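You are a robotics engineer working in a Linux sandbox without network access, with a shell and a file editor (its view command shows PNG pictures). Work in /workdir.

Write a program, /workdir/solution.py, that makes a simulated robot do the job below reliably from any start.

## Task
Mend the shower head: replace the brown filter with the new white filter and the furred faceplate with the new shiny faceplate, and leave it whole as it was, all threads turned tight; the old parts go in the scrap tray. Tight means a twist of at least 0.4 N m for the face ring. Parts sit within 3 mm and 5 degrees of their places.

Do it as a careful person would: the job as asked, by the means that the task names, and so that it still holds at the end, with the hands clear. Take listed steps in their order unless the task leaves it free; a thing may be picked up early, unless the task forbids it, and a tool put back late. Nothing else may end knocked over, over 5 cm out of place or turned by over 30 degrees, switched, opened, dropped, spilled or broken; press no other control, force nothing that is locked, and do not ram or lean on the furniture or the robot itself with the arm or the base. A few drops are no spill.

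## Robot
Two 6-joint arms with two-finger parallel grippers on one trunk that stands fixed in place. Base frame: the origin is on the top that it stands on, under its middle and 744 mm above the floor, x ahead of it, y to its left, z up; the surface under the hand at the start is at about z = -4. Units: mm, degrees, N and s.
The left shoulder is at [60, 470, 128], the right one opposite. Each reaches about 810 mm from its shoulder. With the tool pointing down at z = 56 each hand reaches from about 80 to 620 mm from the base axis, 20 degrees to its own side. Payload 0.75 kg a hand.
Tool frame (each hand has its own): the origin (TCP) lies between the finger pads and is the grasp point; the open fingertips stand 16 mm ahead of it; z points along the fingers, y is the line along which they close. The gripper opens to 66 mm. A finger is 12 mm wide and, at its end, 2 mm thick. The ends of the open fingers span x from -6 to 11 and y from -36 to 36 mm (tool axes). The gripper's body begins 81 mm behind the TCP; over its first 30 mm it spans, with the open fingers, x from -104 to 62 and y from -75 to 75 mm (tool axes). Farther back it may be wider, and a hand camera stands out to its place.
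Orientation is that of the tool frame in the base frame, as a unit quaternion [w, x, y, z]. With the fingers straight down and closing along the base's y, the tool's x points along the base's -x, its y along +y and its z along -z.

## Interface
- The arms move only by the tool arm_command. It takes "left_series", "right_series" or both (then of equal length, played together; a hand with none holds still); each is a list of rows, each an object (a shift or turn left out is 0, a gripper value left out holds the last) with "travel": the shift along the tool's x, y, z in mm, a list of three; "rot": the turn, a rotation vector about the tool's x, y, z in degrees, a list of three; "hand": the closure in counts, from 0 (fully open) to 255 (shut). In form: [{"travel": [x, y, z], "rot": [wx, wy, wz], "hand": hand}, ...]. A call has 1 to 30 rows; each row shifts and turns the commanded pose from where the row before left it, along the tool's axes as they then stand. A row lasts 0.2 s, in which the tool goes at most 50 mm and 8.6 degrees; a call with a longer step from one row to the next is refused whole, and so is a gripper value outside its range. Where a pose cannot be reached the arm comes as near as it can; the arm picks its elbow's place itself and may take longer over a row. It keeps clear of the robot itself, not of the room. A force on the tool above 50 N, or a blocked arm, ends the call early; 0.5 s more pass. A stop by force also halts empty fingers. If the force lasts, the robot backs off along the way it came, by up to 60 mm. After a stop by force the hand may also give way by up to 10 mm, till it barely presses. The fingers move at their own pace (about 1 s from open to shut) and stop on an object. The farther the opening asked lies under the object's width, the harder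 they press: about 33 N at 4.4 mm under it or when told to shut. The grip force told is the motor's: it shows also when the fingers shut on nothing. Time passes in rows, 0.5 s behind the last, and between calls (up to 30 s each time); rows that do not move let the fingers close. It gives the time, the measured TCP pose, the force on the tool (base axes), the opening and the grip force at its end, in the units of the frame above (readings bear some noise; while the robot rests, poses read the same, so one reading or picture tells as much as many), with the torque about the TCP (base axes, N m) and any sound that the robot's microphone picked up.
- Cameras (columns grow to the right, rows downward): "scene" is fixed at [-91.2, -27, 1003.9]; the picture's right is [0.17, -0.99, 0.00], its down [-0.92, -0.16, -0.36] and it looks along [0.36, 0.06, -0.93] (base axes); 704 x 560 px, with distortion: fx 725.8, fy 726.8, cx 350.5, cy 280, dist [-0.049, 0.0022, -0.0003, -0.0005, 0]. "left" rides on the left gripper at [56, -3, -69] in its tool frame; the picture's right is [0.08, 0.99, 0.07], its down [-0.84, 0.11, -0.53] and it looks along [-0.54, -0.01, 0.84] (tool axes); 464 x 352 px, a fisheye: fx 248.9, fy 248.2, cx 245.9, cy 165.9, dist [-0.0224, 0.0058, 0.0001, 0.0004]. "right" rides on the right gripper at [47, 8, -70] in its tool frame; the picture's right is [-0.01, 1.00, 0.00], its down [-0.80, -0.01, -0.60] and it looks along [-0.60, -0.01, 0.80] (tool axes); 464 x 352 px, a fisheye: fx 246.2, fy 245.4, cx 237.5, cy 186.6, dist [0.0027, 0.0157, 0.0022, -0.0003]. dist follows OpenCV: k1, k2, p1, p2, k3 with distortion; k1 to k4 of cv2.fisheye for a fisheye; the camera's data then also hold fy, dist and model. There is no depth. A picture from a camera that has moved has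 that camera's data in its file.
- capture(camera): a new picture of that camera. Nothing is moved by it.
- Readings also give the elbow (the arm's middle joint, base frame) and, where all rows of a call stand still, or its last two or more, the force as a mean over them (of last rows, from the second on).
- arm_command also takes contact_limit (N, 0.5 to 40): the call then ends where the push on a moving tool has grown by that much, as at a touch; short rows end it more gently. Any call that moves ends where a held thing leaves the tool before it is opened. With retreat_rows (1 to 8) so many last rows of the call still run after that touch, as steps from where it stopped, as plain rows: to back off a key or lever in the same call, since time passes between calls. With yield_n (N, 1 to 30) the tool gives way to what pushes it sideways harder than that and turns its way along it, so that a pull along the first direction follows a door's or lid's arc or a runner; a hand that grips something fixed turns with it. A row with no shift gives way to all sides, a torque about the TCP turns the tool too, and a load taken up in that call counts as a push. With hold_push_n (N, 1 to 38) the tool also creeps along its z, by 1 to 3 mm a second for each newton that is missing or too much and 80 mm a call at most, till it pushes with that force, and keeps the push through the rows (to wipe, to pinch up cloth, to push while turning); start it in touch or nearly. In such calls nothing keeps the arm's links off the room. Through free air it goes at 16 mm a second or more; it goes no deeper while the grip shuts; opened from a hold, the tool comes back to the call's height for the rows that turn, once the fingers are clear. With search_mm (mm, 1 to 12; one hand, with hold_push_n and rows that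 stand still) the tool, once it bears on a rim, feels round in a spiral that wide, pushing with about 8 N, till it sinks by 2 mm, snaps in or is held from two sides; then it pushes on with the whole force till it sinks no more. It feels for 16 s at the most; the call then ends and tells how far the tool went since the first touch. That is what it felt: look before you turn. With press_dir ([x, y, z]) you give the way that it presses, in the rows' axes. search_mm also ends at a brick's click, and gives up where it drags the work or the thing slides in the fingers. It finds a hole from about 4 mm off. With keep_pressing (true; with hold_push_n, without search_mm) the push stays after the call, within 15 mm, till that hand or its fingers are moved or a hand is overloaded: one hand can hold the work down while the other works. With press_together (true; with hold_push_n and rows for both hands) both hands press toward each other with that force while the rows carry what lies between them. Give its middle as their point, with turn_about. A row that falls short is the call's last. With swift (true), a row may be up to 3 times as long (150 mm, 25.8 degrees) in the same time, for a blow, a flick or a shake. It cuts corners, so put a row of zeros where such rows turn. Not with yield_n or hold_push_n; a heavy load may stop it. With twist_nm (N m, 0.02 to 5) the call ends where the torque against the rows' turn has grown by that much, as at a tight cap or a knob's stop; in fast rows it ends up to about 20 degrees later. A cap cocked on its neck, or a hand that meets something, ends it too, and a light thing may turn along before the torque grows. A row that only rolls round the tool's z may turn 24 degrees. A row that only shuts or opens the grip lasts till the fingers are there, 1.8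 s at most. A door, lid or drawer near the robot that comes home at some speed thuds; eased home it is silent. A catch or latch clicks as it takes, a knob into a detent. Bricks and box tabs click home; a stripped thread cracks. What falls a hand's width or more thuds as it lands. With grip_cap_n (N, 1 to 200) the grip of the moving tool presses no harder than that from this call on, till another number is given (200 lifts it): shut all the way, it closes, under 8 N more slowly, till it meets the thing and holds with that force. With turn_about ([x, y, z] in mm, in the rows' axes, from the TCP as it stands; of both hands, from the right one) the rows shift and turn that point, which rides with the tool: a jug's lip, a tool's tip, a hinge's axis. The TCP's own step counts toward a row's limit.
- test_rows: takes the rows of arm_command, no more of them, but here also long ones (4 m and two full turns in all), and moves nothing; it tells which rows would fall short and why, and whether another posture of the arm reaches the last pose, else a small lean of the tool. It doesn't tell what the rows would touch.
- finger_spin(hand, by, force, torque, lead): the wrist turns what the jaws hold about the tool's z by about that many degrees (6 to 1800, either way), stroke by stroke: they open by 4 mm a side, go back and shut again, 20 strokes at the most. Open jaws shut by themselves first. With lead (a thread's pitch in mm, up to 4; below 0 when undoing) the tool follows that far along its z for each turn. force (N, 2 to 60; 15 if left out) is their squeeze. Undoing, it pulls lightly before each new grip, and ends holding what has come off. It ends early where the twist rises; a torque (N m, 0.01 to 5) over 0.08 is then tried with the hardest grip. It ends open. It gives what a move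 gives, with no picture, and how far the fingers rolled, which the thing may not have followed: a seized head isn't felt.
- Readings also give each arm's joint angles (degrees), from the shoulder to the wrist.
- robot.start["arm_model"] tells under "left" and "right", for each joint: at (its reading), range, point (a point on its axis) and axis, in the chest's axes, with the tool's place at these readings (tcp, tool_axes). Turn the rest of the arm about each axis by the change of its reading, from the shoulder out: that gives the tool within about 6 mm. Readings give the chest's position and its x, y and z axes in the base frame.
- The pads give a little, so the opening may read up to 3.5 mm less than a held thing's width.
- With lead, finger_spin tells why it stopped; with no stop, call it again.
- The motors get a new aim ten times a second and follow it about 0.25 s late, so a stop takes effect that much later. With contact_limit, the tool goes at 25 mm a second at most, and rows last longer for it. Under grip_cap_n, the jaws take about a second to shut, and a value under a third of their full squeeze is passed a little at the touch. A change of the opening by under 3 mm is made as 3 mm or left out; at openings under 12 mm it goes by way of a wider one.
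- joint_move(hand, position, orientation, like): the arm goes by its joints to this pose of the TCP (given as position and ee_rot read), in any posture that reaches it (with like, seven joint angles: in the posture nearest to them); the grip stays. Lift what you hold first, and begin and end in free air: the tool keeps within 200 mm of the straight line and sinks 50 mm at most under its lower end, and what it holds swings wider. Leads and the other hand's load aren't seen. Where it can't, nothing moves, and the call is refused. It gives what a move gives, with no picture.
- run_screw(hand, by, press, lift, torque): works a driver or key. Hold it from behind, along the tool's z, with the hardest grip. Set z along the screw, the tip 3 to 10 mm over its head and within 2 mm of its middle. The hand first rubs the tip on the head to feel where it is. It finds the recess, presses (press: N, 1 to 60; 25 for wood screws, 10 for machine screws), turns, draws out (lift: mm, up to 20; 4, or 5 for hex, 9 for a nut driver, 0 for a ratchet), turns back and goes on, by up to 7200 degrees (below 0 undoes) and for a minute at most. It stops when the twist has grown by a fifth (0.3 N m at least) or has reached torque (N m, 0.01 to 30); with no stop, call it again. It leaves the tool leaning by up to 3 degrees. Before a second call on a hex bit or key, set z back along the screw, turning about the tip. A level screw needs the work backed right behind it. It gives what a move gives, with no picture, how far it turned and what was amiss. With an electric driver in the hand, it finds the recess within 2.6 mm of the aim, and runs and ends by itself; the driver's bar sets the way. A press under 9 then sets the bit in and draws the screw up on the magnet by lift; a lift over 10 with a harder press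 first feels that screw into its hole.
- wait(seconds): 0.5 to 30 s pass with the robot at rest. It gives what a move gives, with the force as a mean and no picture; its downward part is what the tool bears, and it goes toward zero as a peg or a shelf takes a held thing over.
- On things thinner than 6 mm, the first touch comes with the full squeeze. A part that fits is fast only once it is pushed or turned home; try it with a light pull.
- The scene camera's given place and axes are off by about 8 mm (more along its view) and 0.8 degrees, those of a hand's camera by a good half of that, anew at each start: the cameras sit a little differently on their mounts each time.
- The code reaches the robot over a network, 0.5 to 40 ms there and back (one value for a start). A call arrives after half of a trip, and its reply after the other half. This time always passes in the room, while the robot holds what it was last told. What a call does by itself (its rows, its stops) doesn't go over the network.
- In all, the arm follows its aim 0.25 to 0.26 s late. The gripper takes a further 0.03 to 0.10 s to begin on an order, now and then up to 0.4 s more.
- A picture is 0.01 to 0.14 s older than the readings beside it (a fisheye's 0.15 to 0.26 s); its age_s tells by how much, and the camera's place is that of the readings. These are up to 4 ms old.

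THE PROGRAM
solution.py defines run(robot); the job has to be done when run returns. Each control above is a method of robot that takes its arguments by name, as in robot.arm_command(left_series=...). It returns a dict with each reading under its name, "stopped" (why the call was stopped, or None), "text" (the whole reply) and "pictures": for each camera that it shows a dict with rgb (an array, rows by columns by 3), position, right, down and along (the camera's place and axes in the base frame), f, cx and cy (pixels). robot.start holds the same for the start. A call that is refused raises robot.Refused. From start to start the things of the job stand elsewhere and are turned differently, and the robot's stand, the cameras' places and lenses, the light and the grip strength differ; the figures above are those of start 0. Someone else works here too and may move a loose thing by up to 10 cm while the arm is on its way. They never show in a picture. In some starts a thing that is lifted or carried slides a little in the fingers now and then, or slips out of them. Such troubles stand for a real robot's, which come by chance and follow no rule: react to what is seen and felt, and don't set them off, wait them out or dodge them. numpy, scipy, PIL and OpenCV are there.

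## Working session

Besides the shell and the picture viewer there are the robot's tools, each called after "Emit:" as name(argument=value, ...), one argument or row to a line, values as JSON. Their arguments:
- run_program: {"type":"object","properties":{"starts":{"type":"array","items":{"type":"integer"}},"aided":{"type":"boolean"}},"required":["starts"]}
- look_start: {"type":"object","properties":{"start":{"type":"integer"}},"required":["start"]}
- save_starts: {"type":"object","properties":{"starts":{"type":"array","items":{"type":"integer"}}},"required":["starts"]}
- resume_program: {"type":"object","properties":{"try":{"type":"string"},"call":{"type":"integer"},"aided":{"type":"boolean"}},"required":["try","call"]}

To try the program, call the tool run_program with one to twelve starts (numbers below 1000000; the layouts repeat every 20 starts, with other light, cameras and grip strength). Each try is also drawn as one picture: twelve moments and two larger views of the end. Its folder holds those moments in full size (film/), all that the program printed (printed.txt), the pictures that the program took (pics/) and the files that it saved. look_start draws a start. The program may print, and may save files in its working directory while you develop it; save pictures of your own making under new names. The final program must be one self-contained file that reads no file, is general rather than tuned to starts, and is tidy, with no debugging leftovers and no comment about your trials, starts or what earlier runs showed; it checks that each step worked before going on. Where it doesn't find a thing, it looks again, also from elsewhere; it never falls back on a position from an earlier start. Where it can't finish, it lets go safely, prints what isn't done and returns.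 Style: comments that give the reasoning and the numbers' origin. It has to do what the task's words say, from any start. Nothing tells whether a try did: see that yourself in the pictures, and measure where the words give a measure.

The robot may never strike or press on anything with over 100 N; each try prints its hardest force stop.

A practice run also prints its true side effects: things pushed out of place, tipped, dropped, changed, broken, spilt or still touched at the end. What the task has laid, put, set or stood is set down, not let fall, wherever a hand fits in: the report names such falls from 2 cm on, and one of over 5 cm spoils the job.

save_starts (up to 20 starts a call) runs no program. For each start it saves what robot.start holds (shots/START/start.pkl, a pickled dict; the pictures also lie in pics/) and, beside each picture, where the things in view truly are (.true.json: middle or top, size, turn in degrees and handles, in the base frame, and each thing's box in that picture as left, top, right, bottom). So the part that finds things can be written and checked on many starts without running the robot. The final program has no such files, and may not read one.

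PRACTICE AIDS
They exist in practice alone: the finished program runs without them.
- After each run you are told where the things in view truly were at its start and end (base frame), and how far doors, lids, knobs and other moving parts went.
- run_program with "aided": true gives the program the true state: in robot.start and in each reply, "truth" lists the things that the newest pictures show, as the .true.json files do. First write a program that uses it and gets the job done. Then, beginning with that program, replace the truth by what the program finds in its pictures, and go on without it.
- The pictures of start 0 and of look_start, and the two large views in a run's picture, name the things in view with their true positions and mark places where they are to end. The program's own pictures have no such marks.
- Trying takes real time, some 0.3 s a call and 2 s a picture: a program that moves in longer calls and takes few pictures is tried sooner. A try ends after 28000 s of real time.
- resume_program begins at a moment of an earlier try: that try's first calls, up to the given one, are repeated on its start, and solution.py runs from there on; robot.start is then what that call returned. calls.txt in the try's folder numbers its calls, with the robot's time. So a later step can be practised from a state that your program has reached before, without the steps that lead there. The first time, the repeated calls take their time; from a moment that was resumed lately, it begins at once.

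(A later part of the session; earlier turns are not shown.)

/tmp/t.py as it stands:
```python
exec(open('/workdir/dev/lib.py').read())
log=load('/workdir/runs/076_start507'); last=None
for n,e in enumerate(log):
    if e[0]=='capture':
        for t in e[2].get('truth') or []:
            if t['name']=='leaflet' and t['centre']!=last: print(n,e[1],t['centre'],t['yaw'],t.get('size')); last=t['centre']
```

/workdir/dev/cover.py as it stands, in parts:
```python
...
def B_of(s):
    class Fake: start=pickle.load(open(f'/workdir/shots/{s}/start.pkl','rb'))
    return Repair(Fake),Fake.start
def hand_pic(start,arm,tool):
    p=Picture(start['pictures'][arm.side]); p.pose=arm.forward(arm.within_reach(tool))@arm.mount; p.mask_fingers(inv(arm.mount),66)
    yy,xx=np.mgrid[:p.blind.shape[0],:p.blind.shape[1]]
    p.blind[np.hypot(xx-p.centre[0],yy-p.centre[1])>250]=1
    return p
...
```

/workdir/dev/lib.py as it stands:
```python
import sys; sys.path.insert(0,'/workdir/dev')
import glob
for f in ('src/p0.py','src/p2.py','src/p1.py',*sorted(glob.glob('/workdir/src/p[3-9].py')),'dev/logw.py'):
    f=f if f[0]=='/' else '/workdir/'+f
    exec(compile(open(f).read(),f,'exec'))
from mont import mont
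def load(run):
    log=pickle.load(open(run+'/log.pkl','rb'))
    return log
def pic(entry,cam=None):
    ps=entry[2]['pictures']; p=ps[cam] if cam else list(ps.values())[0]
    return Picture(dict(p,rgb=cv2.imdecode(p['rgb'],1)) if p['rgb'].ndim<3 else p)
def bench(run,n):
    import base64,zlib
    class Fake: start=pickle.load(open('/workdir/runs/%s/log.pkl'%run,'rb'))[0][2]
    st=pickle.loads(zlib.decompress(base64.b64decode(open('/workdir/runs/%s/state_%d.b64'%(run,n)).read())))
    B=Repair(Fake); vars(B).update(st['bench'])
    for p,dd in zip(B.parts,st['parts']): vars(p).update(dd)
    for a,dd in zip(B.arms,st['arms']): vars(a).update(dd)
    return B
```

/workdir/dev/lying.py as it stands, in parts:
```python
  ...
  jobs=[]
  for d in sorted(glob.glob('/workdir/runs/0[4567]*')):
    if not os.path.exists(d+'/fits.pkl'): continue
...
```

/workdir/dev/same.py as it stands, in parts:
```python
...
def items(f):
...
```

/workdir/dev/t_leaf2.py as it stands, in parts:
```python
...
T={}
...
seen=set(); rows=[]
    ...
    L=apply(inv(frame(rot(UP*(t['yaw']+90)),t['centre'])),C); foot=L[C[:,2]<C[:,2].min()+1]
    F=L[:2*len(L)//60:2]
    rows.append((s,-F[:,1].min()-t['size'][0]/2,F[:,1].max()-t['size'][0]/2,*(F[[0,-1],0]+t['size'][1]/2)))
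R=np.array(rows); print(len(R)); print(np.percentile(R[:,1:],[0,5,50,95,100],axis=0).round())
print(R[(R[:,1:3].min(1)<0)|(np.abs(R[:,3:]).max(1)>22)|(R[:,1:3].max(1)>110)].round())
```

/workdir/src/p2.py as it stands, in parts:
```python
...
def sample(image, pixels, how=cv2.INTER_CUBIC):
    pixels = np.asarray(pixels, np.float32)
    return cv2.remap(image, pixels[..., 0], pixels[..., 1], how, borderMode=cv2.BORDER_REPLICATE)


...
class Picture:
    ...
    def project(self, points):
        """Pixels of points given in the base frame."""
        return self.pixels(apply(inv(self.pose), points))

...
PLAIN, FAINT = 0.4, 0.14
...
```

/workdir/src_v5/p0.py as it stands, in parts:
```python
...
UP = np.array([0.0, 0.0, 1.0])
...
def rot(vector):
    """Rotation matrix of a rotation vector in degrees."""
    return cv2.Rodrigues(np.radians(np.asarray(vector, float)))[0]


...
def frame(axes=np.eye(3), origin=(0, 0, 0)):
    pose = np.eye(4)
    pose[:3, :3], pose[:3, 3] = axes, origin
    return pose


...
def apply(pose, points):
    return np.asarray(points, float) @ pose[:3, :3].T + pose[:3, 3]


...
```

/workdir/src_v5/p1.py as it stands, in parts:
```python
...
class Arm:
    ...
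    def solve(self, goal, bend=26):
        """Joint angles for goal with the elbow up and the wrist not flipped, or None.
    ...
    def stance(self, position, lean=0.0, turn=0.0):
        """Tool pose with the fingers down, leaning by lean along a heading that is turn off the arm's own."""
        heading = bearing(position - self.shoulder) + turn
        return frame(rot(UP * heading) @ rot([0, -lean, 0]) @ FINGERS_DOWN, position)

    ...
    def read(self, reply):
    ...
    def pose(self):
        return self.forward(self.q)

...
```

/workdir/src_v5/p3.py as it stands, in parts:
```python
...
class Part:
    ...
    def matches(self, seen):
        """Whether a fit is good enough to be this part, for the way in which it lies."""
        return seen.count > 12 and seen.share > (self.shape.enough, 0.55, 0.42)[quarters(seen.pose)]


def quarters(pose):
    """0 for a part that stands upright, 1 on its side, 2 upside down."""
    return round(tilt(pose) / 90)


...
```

Emit:
run_program(
  starts=[500,503,508,514],
  aided=true,
)

```text
start 500: the program ran to its end; ended at 1279 s after 617 calls; force stops 0; side effects: none; picture: runs/077_start500/film.png
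truly, at the start (base frame, mm): white filter middle [301.0, -115.0, 22.0], turned -47.0 degrees; shiny faceplate middle [103.0, -8.0, 6.0], turned 15.0 degrees; face ring middle [278.0, 55.0, 85.0], turned -96.0 degrees; furred faceplate middle [278.0, 55.0, 96.0], turned -96.0 degrees; scrap top [134.0, 196.0, 0.0], turned -113.0 degrees; leaflet middle [515.0, -61.0, 124.0], turned -92.0 degrees; shower head body middle [278.0, 55.0, 45.0], turned -96.0 degrees; scrap tray middle [134.0, 196.0, 10.0], turned -113.0 degrees
truly, at the end (base frame, mm): white filter middle [301.0, -115.0, 22.0], turned -47.0 degrees; shiny faceplate middle [236.0, -235.0, 6.0], turned 79.0 degrees; face ring middle [278.0, 55.0, 85.0], turned -96.0 degrees; furred faceplate middle [278.0, 55.0, 96.0], turned -96.0 degrees; scrap top [134.0, 196.0, 0.0], turned -113.0 degrees; scrap tray middle [134.0, 196.0, 10.0], turned -113.0 degrees; shower head body middle [278.0, 55.0, 45.0], turned -96.0 degrees; leaflet middle [515.0, -61.0, 124.0], turned -92.0 degrees
Could not stand up: the shiny faceplate has left the fingers

start 503: the program ran to its end; ended at 972 s after 457 calls; force stops 0; side effects: none; picture: runs/077_start503/film.png
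truly, at the start (base frame, mm): white filter middle [233.0, -111.0, 28.0], turned -14.0 degrees; shiny faceplate middle [208.0, -194.0, 10.0], turned -124.0 degrees; face ring middle [322.0, 56.0, 94.0], turned -98.0 degrees; furred faceplate middle [322.0, 56.0, 106.0], turned -98.0 degrees; scrap top [213.0, 215.0, 4.0], turned -126.0 degrees; leaflet middle [514.0, -49.0, 130.0], turned -93.0 degrees; shower head body middle [322.0, 56.0, 52.0], turned -98.0 degrees; scrap tray middle [213.0, 215.0, 14.0], turned -126.0 degrees
truly, at the end (base frame, mm): white filter middle [233.0, -111.0, 28.0], turned -14.0 degrees; shiny faceplate middle [239.0, -278.0, 10.0], turned -85.0 degrees; face ring middle [322.0, 56.0, 94.0], turned -98.0 degrees; furred faceplate middle [322.0, 56.0, 106.0], turned -98.0 degrees; scrap top [213.0, 215.0, 4.0], turned -126.0 degrees; scrap tray middle [213.0, 215.0, 14.0], turned -126.0 degrees; shower head body middle [322.0, 56.0, 52.0], turned -98.0 degrees; leaflet middle [514.0, -49.0, 130.0], turned -93.0 degrees

start 508: the program ran to its end; ended at 836 s after 388 calls; force stops 0; side effects: none; picture: runs/077_start508/film.png
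truly, at the start (base frame, mm): white filter middle [96.0, 6.0, 22.0], turned -99.0 degrees; shiny faceplate middle [108.0, -262.0, 5.0], turned 129.0 degrees; face ring middle [241.0, -11.0, 88.0], turned -103.0 degrees; furred faceplate middle [241.0, -11.0, 100.0], turned -103.0 degrees; scrap top [269.0, 243.0, -2.0], turned -136.0 degrees; shower head body middle [241.0, -11.0, 46.0], turned -103.0 degrees; leaflet middle [496.0, -155.0, 120.0], turned -93.0 degrees; scrap tray middle [269.0, 243.0, 8.0], turned -136.0 degrees
truly, at the end (base frame, mm): white filter middle [96.0, 6.0, 22.0], turned -99.0 degrees; shiny faceplate middle [343.0, -327.0, 5.0], turned -118.0 degrees; face ring middle [241.0, -11.0, 88.0], turned -103.0 degrees; furred faceplate middle [241.0, -11.0, 100.0], turned -103.0 degrees; scrap top [269.0, 243.0, -2.0], turned -136.0 degrees; scrap tray middle [269.0, 243.0, 8.0], turned -136.0 degrees; leaflet middle [497.0, -154.0, 120.0], turned -92.0 degrees; shower head body middle [241.0, -11.0, 46.0], turned -103.0 degrees

start 514: the program ran to its end; ended at 987 s after 463 calls; force stops 0; side effects: none; picture: runs/077_start514/film.png
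truly, at the start (base frame, mm): white filter middle [235.0, -75.0, 17.0], turned -116.0 degrees; shiny faceplate middle [138.0, -203.0, 1.0], turned -162.0 degrees; face ring middle [231.0, 33.0, 78.0], turned -87.0 degrees; furred faceplate middle [231.0, 33.0, 88.0], turned -87.0 degrees; scrap top [154.0, 280.0, -4.0], turned -56.0 degrees; shower head body middle [231.0, 33.0, 39.0], turned -87.0 degrees; leaflet middle [425.0, -16.0, 115.0], turned -94.0 degrees; scrap tray middle [154.0, 280.0, 6.0], turned -56.0 degrees
truly, at the end (base frame, mm): white filter middle [235.0, -75.0, 17.0], turned -116.0 degrees; shiny faceplate middle [225.0, -301.0, 1.0], turned 145.0 degrees; face ring middle [231.0, 33.0, 78.0], turned -87.0 degrees; furred faceplate middle [231.0, 33.0, 88.0], turned -87.0 degrees; scrap top [154.0, 280.0, -4.0], turned -56.0 degrees; scrap tray middle [154.0, 280.0, 6.0], turned -56.0 degrees; shower head body middle [231.0, 33.0, 39.0], turned -87.0 degrees; leaflet middle [425.0, -16.0, 115.0], turned -94.0 degrees
```

```bash
cd /workdir && for s in 500 503 508 514; do echo == $s; grep -A1 "truth" runs/077_start$s/log.txt | grep -B1 "STEP stand" | grep truth; grep TROUBLE runs/077_start$s/log.txt; done; cp /tmp/lying.pkl /tmp/lying_old.pkl; sed -i "s#runs/0\[4567\]\*#runs/07[67]*#" dev/lying.py && timeout 560 python3 dev/lying.py && python3 dev/lying2.py
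```

```text
== 500
88 truth [('shiny faceplate', [103.0, -8.0, 6.0], 15.0, 0)]
154 truth [('white filter', [301.0, -115.0, 22.0], -47.0, 0), ('shiny faceplate', [258.0, -266.0, 6.0], -38.0, 180), ('face ring', [278.0, 55.0, 85.0], -96.0, 0), ('furred faceplate', [278.0, 55.0, 96.0], -96.0, 0), ('leaflet', [515.0, -61.0, 124.0], -92.0, 0), ('shower head body', [278.0, 55.0, 45.0], -96.0, 0), ('scrap tray', [134.0, 196.0, 10.0], -113.0, 0)]
267 truth [('shiny faceplate', [269.0, -203.0, 6.0], -131.0, 0)]
296 truth [('shiny faceplate', [269.0, -203.0, 6.0], -131.0, 0)]
400 truth [('shiny faceplate', [236.0, -239.0, 6.0], -72.0, 0)]
501 truth [('shiny faceplate', [191.0, -160.0, 6.0], 54.0, 0)]
532 truth [('shiny faceplate', [308.0, -277.0, 6.0], -10.0, 180)]
153 TROUBLE the shiny faceplate has left the fingers
== 503
88 truth [('shiny faceplate', [216.0, -199.0, 10.0], -59.0, 0)]
116 truth [('shiny faceplate', [252.0, -234.0, 10.0], 13.0, 0)]
144 truth [('shiny faceplate', [371.0, -335.0, 10.0], 10.0, 180)]
247 truth [('shiny faceplate', [277.0, -265.0, 10.0], -76.0, 180)]
347 truth [('shiny faceplate', [207.0, -171.0, 10.0], -129.0, 0)]
375 truth [('shiny faceplate', [308.0, -301.0, 10.0], 151.0, 180)]
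== 508
87 truth [('shiny faceplate', [292.0, -275.0, 5.0], -21.0, 180)]
188 truth [('shiny faceplate', [259.0, -228.0, 5.0], -165.0, 0)]
217 truth [('shiny faceplate', [376.0, -360.0, 5.0], -81.0, 0)]
245 truth [('shiny faceplate', [376.0, -360.0, 5.0], -81.0, 0)]
349 truth [('shiny faceplate', [216.0, -161.0, 5.0], 154.0, 0)]
377 truth [('shiny faceplate', [343.0, -327.0, 5.0], -118.0, 0)]
== 514
88 truth [('shiny faceplate', [207.0, -183.0, 1.0], -93.0, 0)]
118 truth [('shiny faceplate', [250.0, -239.0, 1.0], -51.0, 180)]
218 truth [('shiny faceplate', [288.0, -275.0, 1.0], -160.0, 180)]
318 truth [('shiny faceplate', [275.0, -258.0, 1.0], -42.0, 0)]
347 truth [('shiny faceplate', [223.0, -167.0, 1.0], 57.0, 0)]
377 truth [('shiny faceplate', [307.0, -294.0, 1.0], -41.0, 180)]
44
076_start507 191 furred faceplate F tilt 95 share 0.60 count 62 tone 0.86 0.86 spread 0.83
077_start500 96 shiny faceplate ? tilt 179 share 0.72 count 76 tone 0.76 1.00 spread 1.05
077_start500 100 shiny faceplate ? tilt 179 share 0.78 count 83 tone 0.82 1.00 spread 1.04
077_start500 304 shiny faceplate ? tilt 179 share 0.76 count 80 tone 0.81 1.00 spread 1.03
077_start500 308 shiny faceplate ? tilt 179 share 0.72 count 77 tone 0.78 1.00 spread 1.06
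077_start500 408 shiny faceplate ? tilt 179 share 0.67 count 71 tone 0.63 0.69 spread 1.10
077_start500 412 shiny faceplate ? tilt 179 share 0.81 count 86 tone 0.81 1.00 spread 1.01
077_start508 253 shiny faceplate ? tilt 179 share 0.63 count 67 tone 0.66 0.78 spread 0.98
077_start508 257 shiny faceplate ? tilt 179 share 0.71 count 75 tone 0.75 1.00 spread 1.06
076_start502 173 shiny faceplate F none
076_start502 185 shiny faceplate F none
076_start502 189 shiny faceplate F tilt 95 share 0.48 count 78 tone 0.23 0.18 spread 0.12
076_start502 194 shiny faceplate F tilt 105 share 0.40 count 69 tone 0.43 0.39 spread 0.44
076_start507 81 shiny faceplate F tilt 88 share 0.47 count 77 tone 0.28 0.00 spread 0.70
076_start507 119 shiny faceplate F tilt 93 share 0.44 count 73 tone 0.37 0.00 spread 0.54
076_start507 123 shiny faceplate F tilt 99 share 0.57 count 88 tone 0.31 0.09 spread 0.56
076_start507 128 shiny faceplate F tilt 101 share 0.41 count 27 tone 0.62 0.89 spread 0.88
076_start507 140 shiny faceplate F tilt 100 share 0.44 count 36 tone 0.26 0.00 spread 0.90
076_start507 144 shiny faceplate F tilt 95 share 0.55 count 86 tone 0.32 0.18 spread 0.59
076_start507 232 shiny faceplate F tilt 179 share 0.55 count 61 tone 0.15 0.00 spread 0.99
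076_start507 236 shiny faceplate F tilt 99 share 0.43 count 37 tone 0.06 0.00 spread 1.02
076_start507 241 shiny faceplate F tilt 110 share 0.52 count 44 tone 0.52 0.47 spread 0.64
076_start516 171 shiny faceplate F tilt 101 share 0.57 count 48 tone 0.24 0.01 spread 0.98
076_start516 177 shiny faceplate F tilt 179 share 0.52 count 57 tone 0.25 0.00 spread 1.01
076_start516 183 shiny faceplate F tilt 104 share 0.46 count 41 tone 0.07 0.00 spread 0.92
076_start518 114 shiny faceplate F tilt 92 share 0.54 count 85 tone -0.00 0.00 spread 0.21
077_start500 171 shiny faceplate T180 tilt 179 share 0.66 count 70 tone 0.72 0.92 spread 1.02
077_start500 175 shiny faceplate T180 tilt 179 share 0.81 count 86 tone 0.84 1.00 spread 1.02
077_start500 540 shiny faceplate T180 tilt 179 share 0.67 count 71 tone 0.73 0.87 spread 1.05
077_start500 544 shiny faceplate T180 tilt 179 share 0.84 count 89 tone 0.83 1.00 spread 1.02
077_start503 152 shiny faceplate T180 tilt 179 share 0.70 count 74 tone 0.81 1.00 spread 1.04
077_start503 156 shiny faceplate T180 tilt 179 share 0.76 count 81 tone 0.78 1.00 spread 1.07
077_start503 255 shiny faceplate T180 tilt 179 share 0.58 count 63 tone 0.73 0.92 spread 1.13
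077_start503 259 shiny faceplate T180 tilt 179 share 0.86 count 91 tone 0.78 1.00 spread 1.00
077_start503 383 shiny faceplate T180 tilt 179 share 0.59 count 64 tone 0.88 1.00 spread 1.08
077_start503 387 shiny faceplate T180 tilt 179 share 0.88 count 94 tone 0.80 1.00 spread 1.02
077_start508 95 shiny faceplate T180 tilt 179 share 0.59 count 63 tone 0.66 0.85 spread 0.99
077_start508 99 shiny faceplate T180 tilt 179 share 0.72 count 77 tone 0.74 1.00 spread 1.05
077_start514 126 shiny faceplate T180 tilt 179 share 0.67 count 72 tone 0.83 1.00 spread 1.04
077_start514 130 shiny faceplate T180 tilt 179 share 0.80 count 86 tone 0.79 1.00 spread 1.03
077_start514 226 shiny faceplate T180 tilt 179 share 0.66 count 71 tone 0.86 1.00 spread 1.03
077_start514 230 shiny faceplate T180 tilt 179 share 0.81 count 87 tone 0.85 1.00 spread 1.01
077_start514 385 shiny faceplate T180 tilt 179 share 0.68 count 74 tone 0.88 1.00 spread 1.08
077_start514 389 shiny faceplate T180 tilt 179 share 0.78 count 83 tone 0.86 1.00 spread 1.06
```

View /workdir/v/m.png

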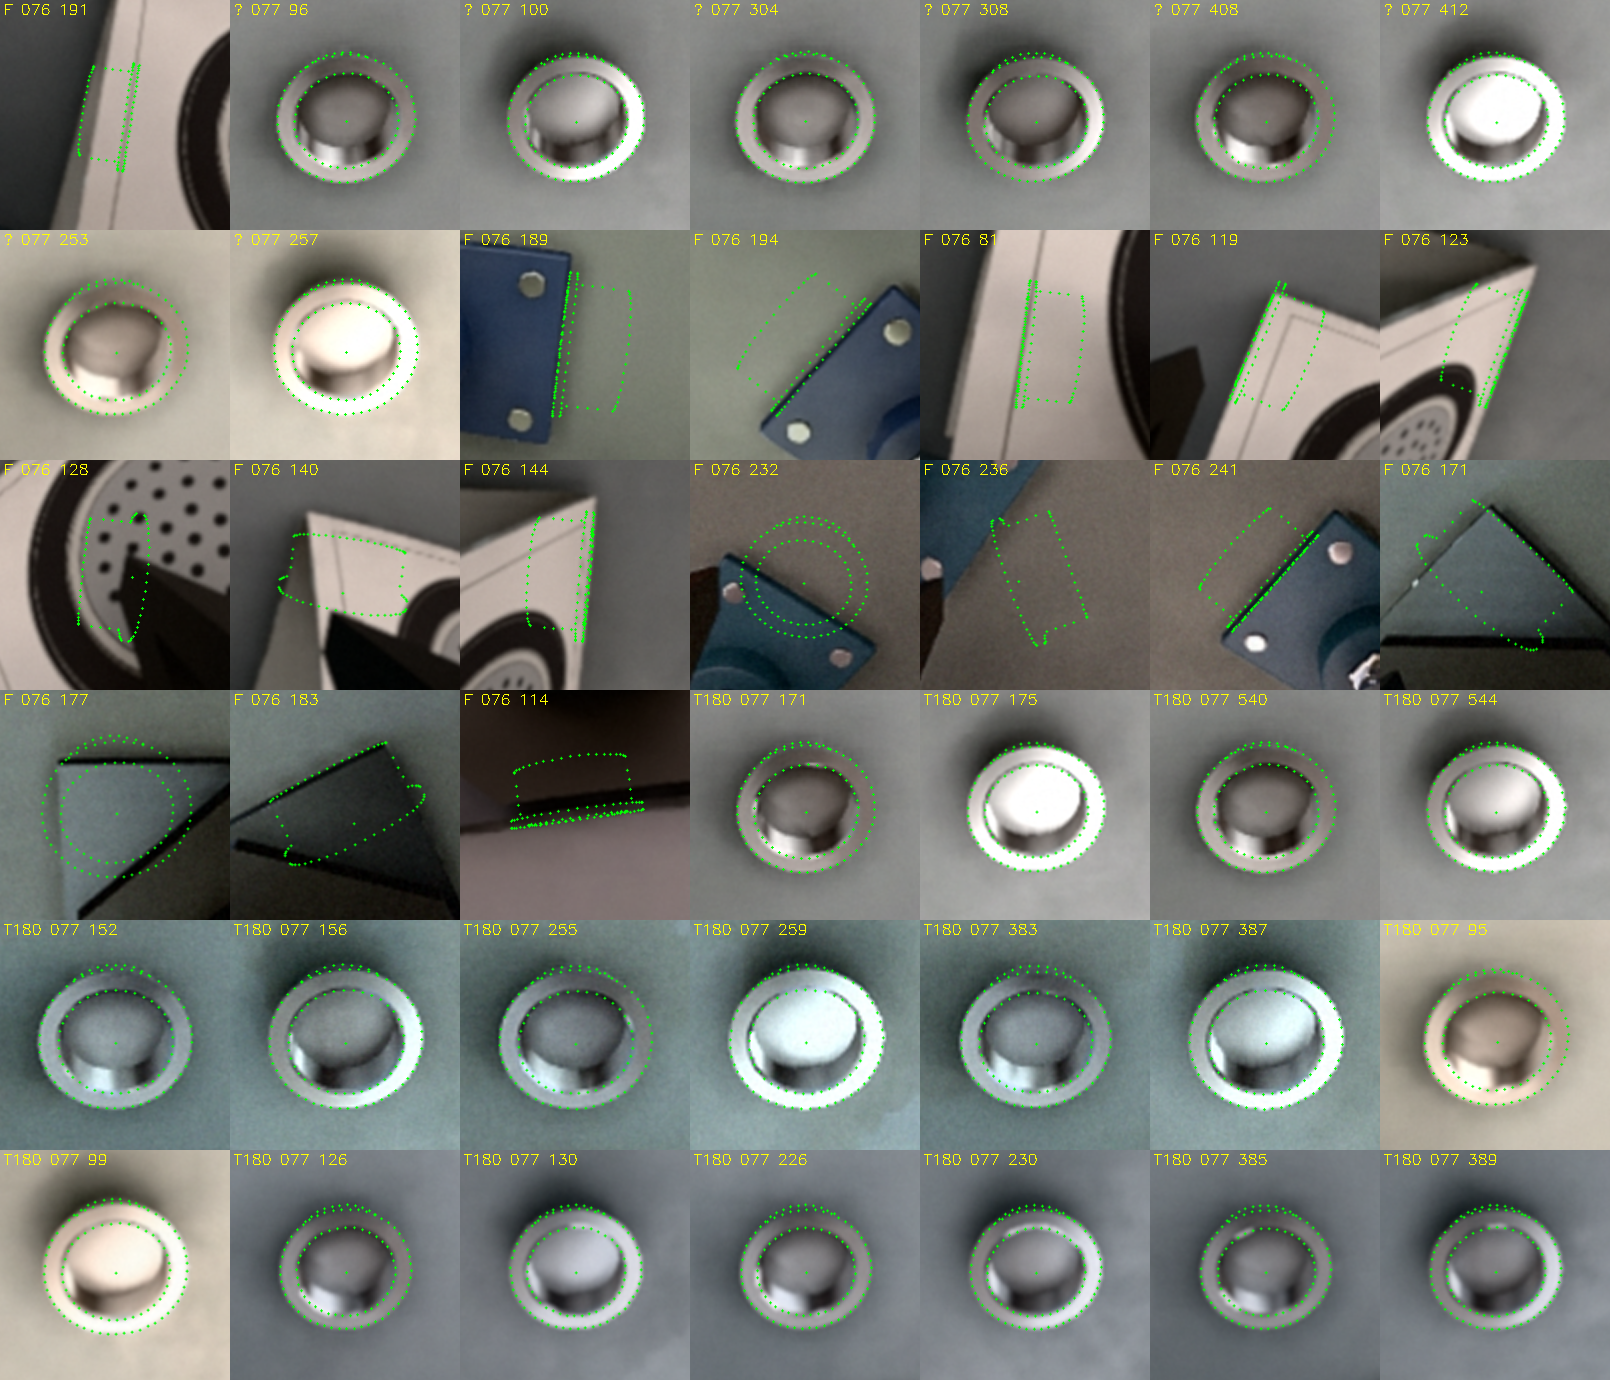

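```bash
cd /workdir && python3 - <<'EOF'
import sys; sys.path.insert(0,'dev'); from doc import Doc
with Doc('src/p4.py') as e:
    e.r('''    def best_of(self, picture, part, guesses):
''','''    def tint(self, picture, part, pose):
        """How much of its tone shows over the inner three quarters of a part at this pose."""
        pixels = picture.project(apply(pose, part.cloud * self.size))
        return sample(picture.tones[part.tone], [0.75 * pixels + 0.25 * pixels.mean(0)]).mean()

    def best_of(self, picture, part, guesses):
''')
    e.r('''                    continue
                if part.matches(seen) and seen.count > 25''','''                    continue
                # Without its holes, the shiny faceplate fits edges of any colour, so its inside has to look like chrome.
                if part is self.new_plate and quarters(guess) and self.tint(picture, part, seen.pose) < PLAIN:
                    continue
                if part.matches(seen) and seen.count > 25''')
EOF
cat >> dev/t_leaf2.py <<'EOF'
EOF
python3 - <<'EOF'
s=open('/workdir/dev/t_leaf2.py').read()
s=s.replace("    F=L[:2*len(L)//60:2]\n","""    F=L[:2*len(L)//60:2]
    K=cKDTree(C[:,:2]); inside=np.abs(L[:,1])<t['size'][0]/2; K0=cKDTree(C[inside,:2])
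    for nm in ('scrap','scrap top','scrap tray','white filter','shiny faceplate'):
        if (s%20,nm) in T and 'centre' in T[s%20,nm]:
            c=T[s%20,nm]['centre'][:2]
            if K.query(c)[0]<(170 if 'scrap' in nm else 110) and K0.query(c)[0]-K.query(c)[0]>10: print(s,nm,c,round(K.query(c)[0]),round(K0.query(c)[0]))
""")
open('/tmp/t.py','w').write(s)
EOF
timeout 300 python3 /tmp/t.py | head -30; timeout 280 python3 dev/lying.py && python3 dev/lying2.py | awk '{print $1,$2,$3,$5,$6,$7,$9}' | tr '\n' ';'
```

```text
502 white filter [226.0, -263.0] 77 91
509 white filter [300.0, -112.0] 83 106
411 scrap tray [245.0, 333.0] 147 167
311 scrap tray [245.0, 333.0] 145 165
309 white filter [300.0, -112.0] 60 96
302 white filter [226.0, -263.0] 82 93
202 white filter [226.0, -263.0] 67 84
211 scrap tray [245.0, 333.0] 67 166
229 white filter [300.0, -112.0] 75 101
229 shiny faceplate [334.0, -219.0] 109 168
6 scrap tray [270.0, 304.0] 168 199
2 white filter [226.0, -263.0] 73 85
102 white filter [226.0, -263.0] 76 87
111 scrap tray [245.0, 333.0] 54 161
109 white filter [300.0, -112.0] 71 98
106 scrap tray [270.0, 304.0] 167 204
101
[[  2.  -6.  -8.  -6.]
 [ 14.   7.  -4.  -3.]
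 [ 43.  42.   7.   5.]
 [ 74. 124.  22.  20.]
 [236. 166.  35.  29.]]
[[507.  10. 124.  22.  12.]
 [509.  47.  75.  29.   1.]
 [419.  38. 131.   4.   4.]
 [319.  37. 132.  10.  -1.]
 [312.  71.  22.  19.  28.]
 [308.  45.  77.  35.  26.]
 [217.  16.  30.  22.   5.]
 [219.  39. 130.   2.   2.]
44
076_start507 191 furred F tilt 95 0.60;077_start500 96 shiny ? tilt 179 0.72;077_start500 100 shiny ? tilt 179 0.78;077_start500 304 shiny ? tilt 179 0.76;077_start500 308 shiny ? tilt 179 0.72;077_start500 408 shiny ? tilt 179 0.67;077_start500 412 shiny ? tilt 179 0.81;077_start508 253 shiny ? tilt 179 0.63;077_start508 257 shiny ? tilt 179 0.71;076_start502 173 shiny F none  ;076_start502 185 shiny F none  ;076_start502 189 shiny F none  ;076_start502 194 shiny F tilt 105 0.40;076_start507 81 shiny F none  ;076_start507 119 shiny F tilt 92 0.40;076_start507 123 shiny F none  ;076_start507 128 shiny F tilt 101 0.41;076_start507 140 shiny F tilt 104 0.42;076_start507 144 shiny F tilt 95 0.54;076_start507 232 shiny F none  ;076_start507 236 shiny F none  ;076_start507 241 shiny F tilt 110 0.52;076_start516 171 shiny F tilt 179 0.49;076_start516 177 shiny F none  ;076_start516 183 shiny F none  ;076_start518 114 shiny F none  ;077_start500 171 shiny T180 tilt 179 0.66;077_start500 175 shiny T180 tilt 179 0.81;077_start500 540 shiny T180 tilt 179 0.67;077_start500 544 shiny T180 tilt 179 0.84;077_start503 152 shiny T180 tilt 179 0.70;077_start503 156 shiny T180 tilt 179 0.76;077_start503 255 shiny T180 tilt 179 0.58;077_start503 259 shiny T180 tilt 179 0.86;077_start503 383 shiny T180 tilt 179 0.59;077_start503 387 shiny T180 tilt 179 0.88;077_start508 95 shiny T180 tilt 179 0.59;077_start508 99 shiny T180 tilt 179 0.72;077_start514 126 shiny T180 tilt 179 0.67;077_start514 130 shiny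 T180 tilt 179 0.80;077_start514 226 shiny T180 tilt 179 0.66;077_start514 230 shiny T180 tilt 179 0.81;077_start514 385 shiny T180 tilt 179 0.68;077_start514 389 shiny T180 tilt 179 0.78;
```

```bash
cd /workdir && cat > /tmp/t.py <<'EOF'
import sys; sys.argv=sys.argv[:1]
exec(open('/workdir/dev/cover2.py').read())
import json
T={}
for s in range(20):
    for f in glob.glob(f'/workdir/shots/{s}/pics/*.true.json'):
        j=json.load(open(f))
        for t in (j if isinstance(j,list) else j.get('things') or j.get('truth')): T[s,t['name']]=t
res={}
for s in range(20):
    B,start=B_of(s); t=T[s,'leaflet']; F=frame(rot(UP*(t['yaw']+90)),[*t['centre'][:2],0])
    for arm in B.arms:
        sg=np.sign(arm.shoulder[1]); p=hand_pic(start,arm,arm.stance(np.array([280,300*sg,280])))
        D=ndimage.distance_transform_edt(p.blind==0).astype(np.float32)
        pts=apply(F,[[-t['size'][1]/2+.72*r,sg*t['size'][0]/2,r] for r in (0,50)])
        for v in product((220,270),(220,300),(15,25,35,45),(0,-20,-40)):
            p.pose=arm.stance(np.array([v[0],v[1]*sg,280]),v[2],-sg*v[3])@arm.mount
            res.setdefault(v,[]).append(sample(D,p.project(pts)[None],cv2.INTER_LINEAR).min())
for v,r in sorted(res.items(),key=lambda kv:-np.percentile(kv[1],5))[:14]:
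    a=B.right; print(v,np.percentile(r,[0,5,50]).round(),a.solve(a.stance(np.array([v[0],-v[1],280]),v[2],v[3])))
print([(v,np.percentile(r,[0,5,50]).round()) for v,r in res.items() if v[3]==0 and v[1]==300])
EOF
python3 /tmp/t.py
```

```text
(270, 300, 25, 0) [ 6. 16. 43.] [ 38.93 -32.33 113.21   0.    74.17  -0.04]
(220, 300, 25, -20) [ 2. 15. 50.] [ 57.25 -37.83 116.41 -12.59  79.85  30.4 ]
(220, 220, 25, -40) [ 7. 15. 40.] [ 70.45 -22.46 106.17 -19.96  81.26  53.53]
(220, 300, 35, -20) [ 5. 11. 51.] [ 63.92 -43.35 122.49 -21.27  72.94  38.42]
(270, 300, 15, 0) [ 1. 10. 46.] [ 38.93 -25.85 106.48   0.    84.42  -0.04]
(270, 300, 25, -20) [ 0.  7. 36.] [ 47.51 -30.96 112.33 -11.97  76.7   29.04]
(220, 300, 35, 0) [ 5.  6. 43.] [ 46.66 -45.89 123.58   0.    67.36  -0.04]
(220, 300, 35, -40) [ 0.  6. 43.] [ 73.43 -37.17 119.41 -31.99  83.5   66.36]
(270, 220, 15, -20) [ 0.  5. 40.] [ 53.55 -14.73  97.16  -5.97  83.86  23.52]
(270, 220, 25, -40) [ 0.  5. 48.] [ 61.6  -17.05 101.58 -19.64  80.    52.44]
(220, 300, 25, -40) [ 4.  4. 38.] [ 64.44 -33.95 114.2  -20.96  86.1   56.65]
(220, 220, 35, -40) [ 0.  3. 44.] [ 76.7  -25.91 112.16 -30.5   76.27  62.08]
(270, 220, 15, 0) [ 0.  3. 38.] [ 49.92 -15.41  97.8    0.    82.67  -0.04]
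(220, 300, 15, -20) [ 0.  3. 46.] [ 52.11 -31.95 110.66  -6.37  87.75  24.9 ]
[((220, 300, 15, 0), array([ 0.,  0., 34.])), ((220, 300, 25, 0), array([ 0.,  0., 41.])), ((220, 300, 35, 0), array([ 5.,  6., 43.])), ((220, 300, 45, 0), array([ 0.,  0., 20.])), ((270, 300, 15, 0), array([ 1., 10., 46.])), ((270, 300, 25, 0), array([ 6., 16., 43.])), ((270, 300, 35, 0), array([ 0.,  0., 37.])), ((270, 300, 45, 0), array([0., 0., 6.]))]
```

```bash
cd /workdir; ls; ls src dev; wc -l src/*; grep -n "spot_leaflet" -r src; cat mk.sh; cat dev/final.py
```

```text
dev
dr.sh
lg.sh
mk.sh
pics
runs
shots
sm.sh
solution.py
src
src_plain
src_v1
src_v2
src_v3
src_v4
src_v5
start0
v
dev:
aid.py
base.py
bore.py
calls.py
cover.py
cover2.py
crop.py
doc.py
e1.py
e10.py
e11.py
e12.py
e13.py
e14.py
e15.py
e16.py
e17.py
e18.py
e19.py
e2.py
e3.py
e4.py
e5.py
e6.py
e7.py
e8.py
e9.py
ed.py
ends.py
final.py
fit0.py
fit1.py
fit2.py
fit3.py
fit_0000_face_ring.jpg
fit_0000_shiny_faceplate.jpg
fit_0000_white_filter.jpg
fits.py
fp.py
fp2.py
headtest.py
hull.npy
hull.py
joints.py
kin.py
lib.py
logw.py
lying.py
lying2.py
mont.py
mounts.pkl
moved.py
moved2.py
names.py
notrue.py
off.py
p4_old.py
reach.py
reach2.py
rectest.py
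res.py
sag.py
same.py
scale.py
show.py
slides.py
solution_v1.py
solution_v2.py
solution_v3.py
solution_v4.py
solution_v5.py
stiff.py
t1.py
t2.py
t_foot.py
t_fr.py
t_leaf.py
t_leaf2.py
t_ly.py
t_mask.py
t_mask2.py
t_oh.py
t_pl.py
t_rec.py
t_sp.py
t_tip.py
tonetest.py
tq.py
vis0.py

src:
p0.py
p1.py
p2.py
p3.py
p4.py
p5.py
    83 src/p0.py
   321 src/p1.py
   492 src/p2.py
    77 src/p3.py
   520 src/p4.py
   597 src/p5.py
  2090 total
src/p4.py:516:        leaflet = spot_leaflet(picture, self.table)
src/p2.py:465:def spot_leaflet(picture, table):
#!/bin/bash
cd /workdir; cat src/p0.py src/p2.py src/p1.py src/p[3-9].py dev/logw.py "$@" > solution.py
python3 dev/names.py
# final.py [srcdir] [out]: join the sources without the development hooks
import re,sys
src=sys.argv[1] if len(sys.argv)>1 else '/workdir/src'; out=sys.argv[2] if len(sys.argv)>2 else '/workdir/solution.py'
s=''.join(open(f'{src}/p{i}.py').read() for i in (0,2,1,3,4,5))
open(out,'w').write(''.join(l for l in s.splitlines(True) if not re.match(r'\s*(LOG|KEEP|TRUE|DBG|DRAW|CHECKPOINT)\(',l) and not l.rstrip().endswith('# dev')))
```

```bash
cd /workdir; diff -r src_v5 src
```

```text
diff -r src_v5/p2.py src/p2.py
414,415c414,415
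< WORKTOP = ((np.abs(GRID[..., 0] - 230) < 260) & (np.abs(GRID[..., 1]) < np.where(GRID[..., 0] < 175, 362, 460))
<            & (norm(GRID, axis=2) > 65))
---
> WORKTOP = ((np.abs(GRID[..., 0] - 230) < 260) & (np.abs(GRID[..., 1]) < 480) & (norm(GRID, axis=2) > 65)
>            & (np.hypot(GRID[..., 0] - 60, np.abs(GRID[..., 1]) - 470) > 100))
484,486c484,489
<     foot = across[depth < depth.min() + 40]
<     # It is about 400 mm wide. What is not seen of that may be at either end.
<     margin = max(10, 400 - np.ptp(foot))
---
>     # Go back along the lines of sight to where they meet the paper. Its lower part gives its ends.
>     eye = (picture.pose[:3, 3] - UP * table) @ axes
>     back = (depth - depth.min()) / (depth - eye[0] + 0.72 * eye[2])
>     foot = (across + back * (eye[1] - across))[back * eye[2] < 100]
>     # It is up to 455 mm wide. What is not seen of that, and 15 mm for the camera's error, may be at either end.
>     margin = max(15, 470 - np.ptp(foot))
diff -r src_v5/p4.py src/p4.py
53c53
<     def cloud(self, parts):
---
>     def cloud(self, parts, feet=True):
55c55
<         return np.vstack([MAST, ARM_FEET, self.leaflet, self.tray_walls]
---
>         return np.vstack([MAST, self.leaflet, self.tray_walls] + [ARM_FEET] * feet
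151c151
<     def plan(self, part, target, arms=None, leans=(0, 10, 20, -15, 30, 40)):
---
>     def plan(self, part, target, arms=None, leans=(0, 10, 20, -15, 30, -30, 40)):
269c269,272
<         """Pictures in which to search: the scene camera's, then the hands' from all over the top."""
---
>         """Pictures in which to search: the scene camera's, then the hands', which cover all of the top twice.
> 
>         A hand's camera looks outward. To see round the foot of its own arm, the hand has to lean back.
>         """
273c276,277
<         for y, x in ((300, 280), (130, 300), (130, 190), (0, 290), (0, 190)):
---
>         for x, y, lean in ((280, 300, 0), (190, 310, -20), (300, 130, 0), (190, 130, 0), (290, 0, 0), (190, 0, 0),
>                            (70, 270, -20), (260, 420, -20)):
275c279
<                 self.travel(arm, arm.stance(np.array([x, y * np.sign(arm.shoulder[1]), 280])))
---
>                 self.travel(arm, arm.stance(np.array([x, y * np.sign(arm.shoulder[1]), 280]), lean))
326a331,335
>     def tint(self, picture, part, pose):
>         """How much of its tone shows over the inner three quarters of a part at this pose."""
>         pixels = picture.project(apply(pose, part.cloud * self.size))
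>         return sample(picture.tones[part.tone], [0.75 * pixels + 0.25 * pixels.mean(0)]).mean()
> 
341a351,353
>                 # Without its holes, the shiny faceplate fits edges of any colour, so its inside has to look like chrome.
>                 if part is self.new_plate and quarters(guess) and self.tint(picture, part, seen.pose) < PLAIN:
>                     continue
365c377,379
<         known = picture.shadow(self.cloud([other for other in self.parts if other is not part]))
---
>         others = [other for other in self.parts if other is not part]
>         # The arms' feet are black, so blue that shows against them is something that stands before them.
>         known = picture.shadow(self.cloud(others, feet=part.tone != "blue"))
391c405
<         for arm in self.by_nearness(middle):
---
>         for lean, arm in product((0, -20, 20), self.by_nearness(middle)):
394c408
<                     tool = arm.stance(middle + UP * (self.table + 160 * self.size - middle[2]), 0, turn)
---
>                     tool = arm.stance(middle + UP * (self.table + 160 * self.size - middle[2]), lean, turn)
397c411
<                     tool = arm.stance(middle, 0, turn) @ shift([70, 0, -160] - arm.mount[:3, 3])
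---
>                     tool = arm.stance(middle, lean, turn) @ shift([70, 0, -160] - arm.mount[:3, 3])
diff -r src_v5/p5.py src/p5.py
225c225
<         arm, tool = self.fetch(part, target)
---
>         arm, tool = self.fetch(part, target, leans=(0, 10, 20, -15))
```

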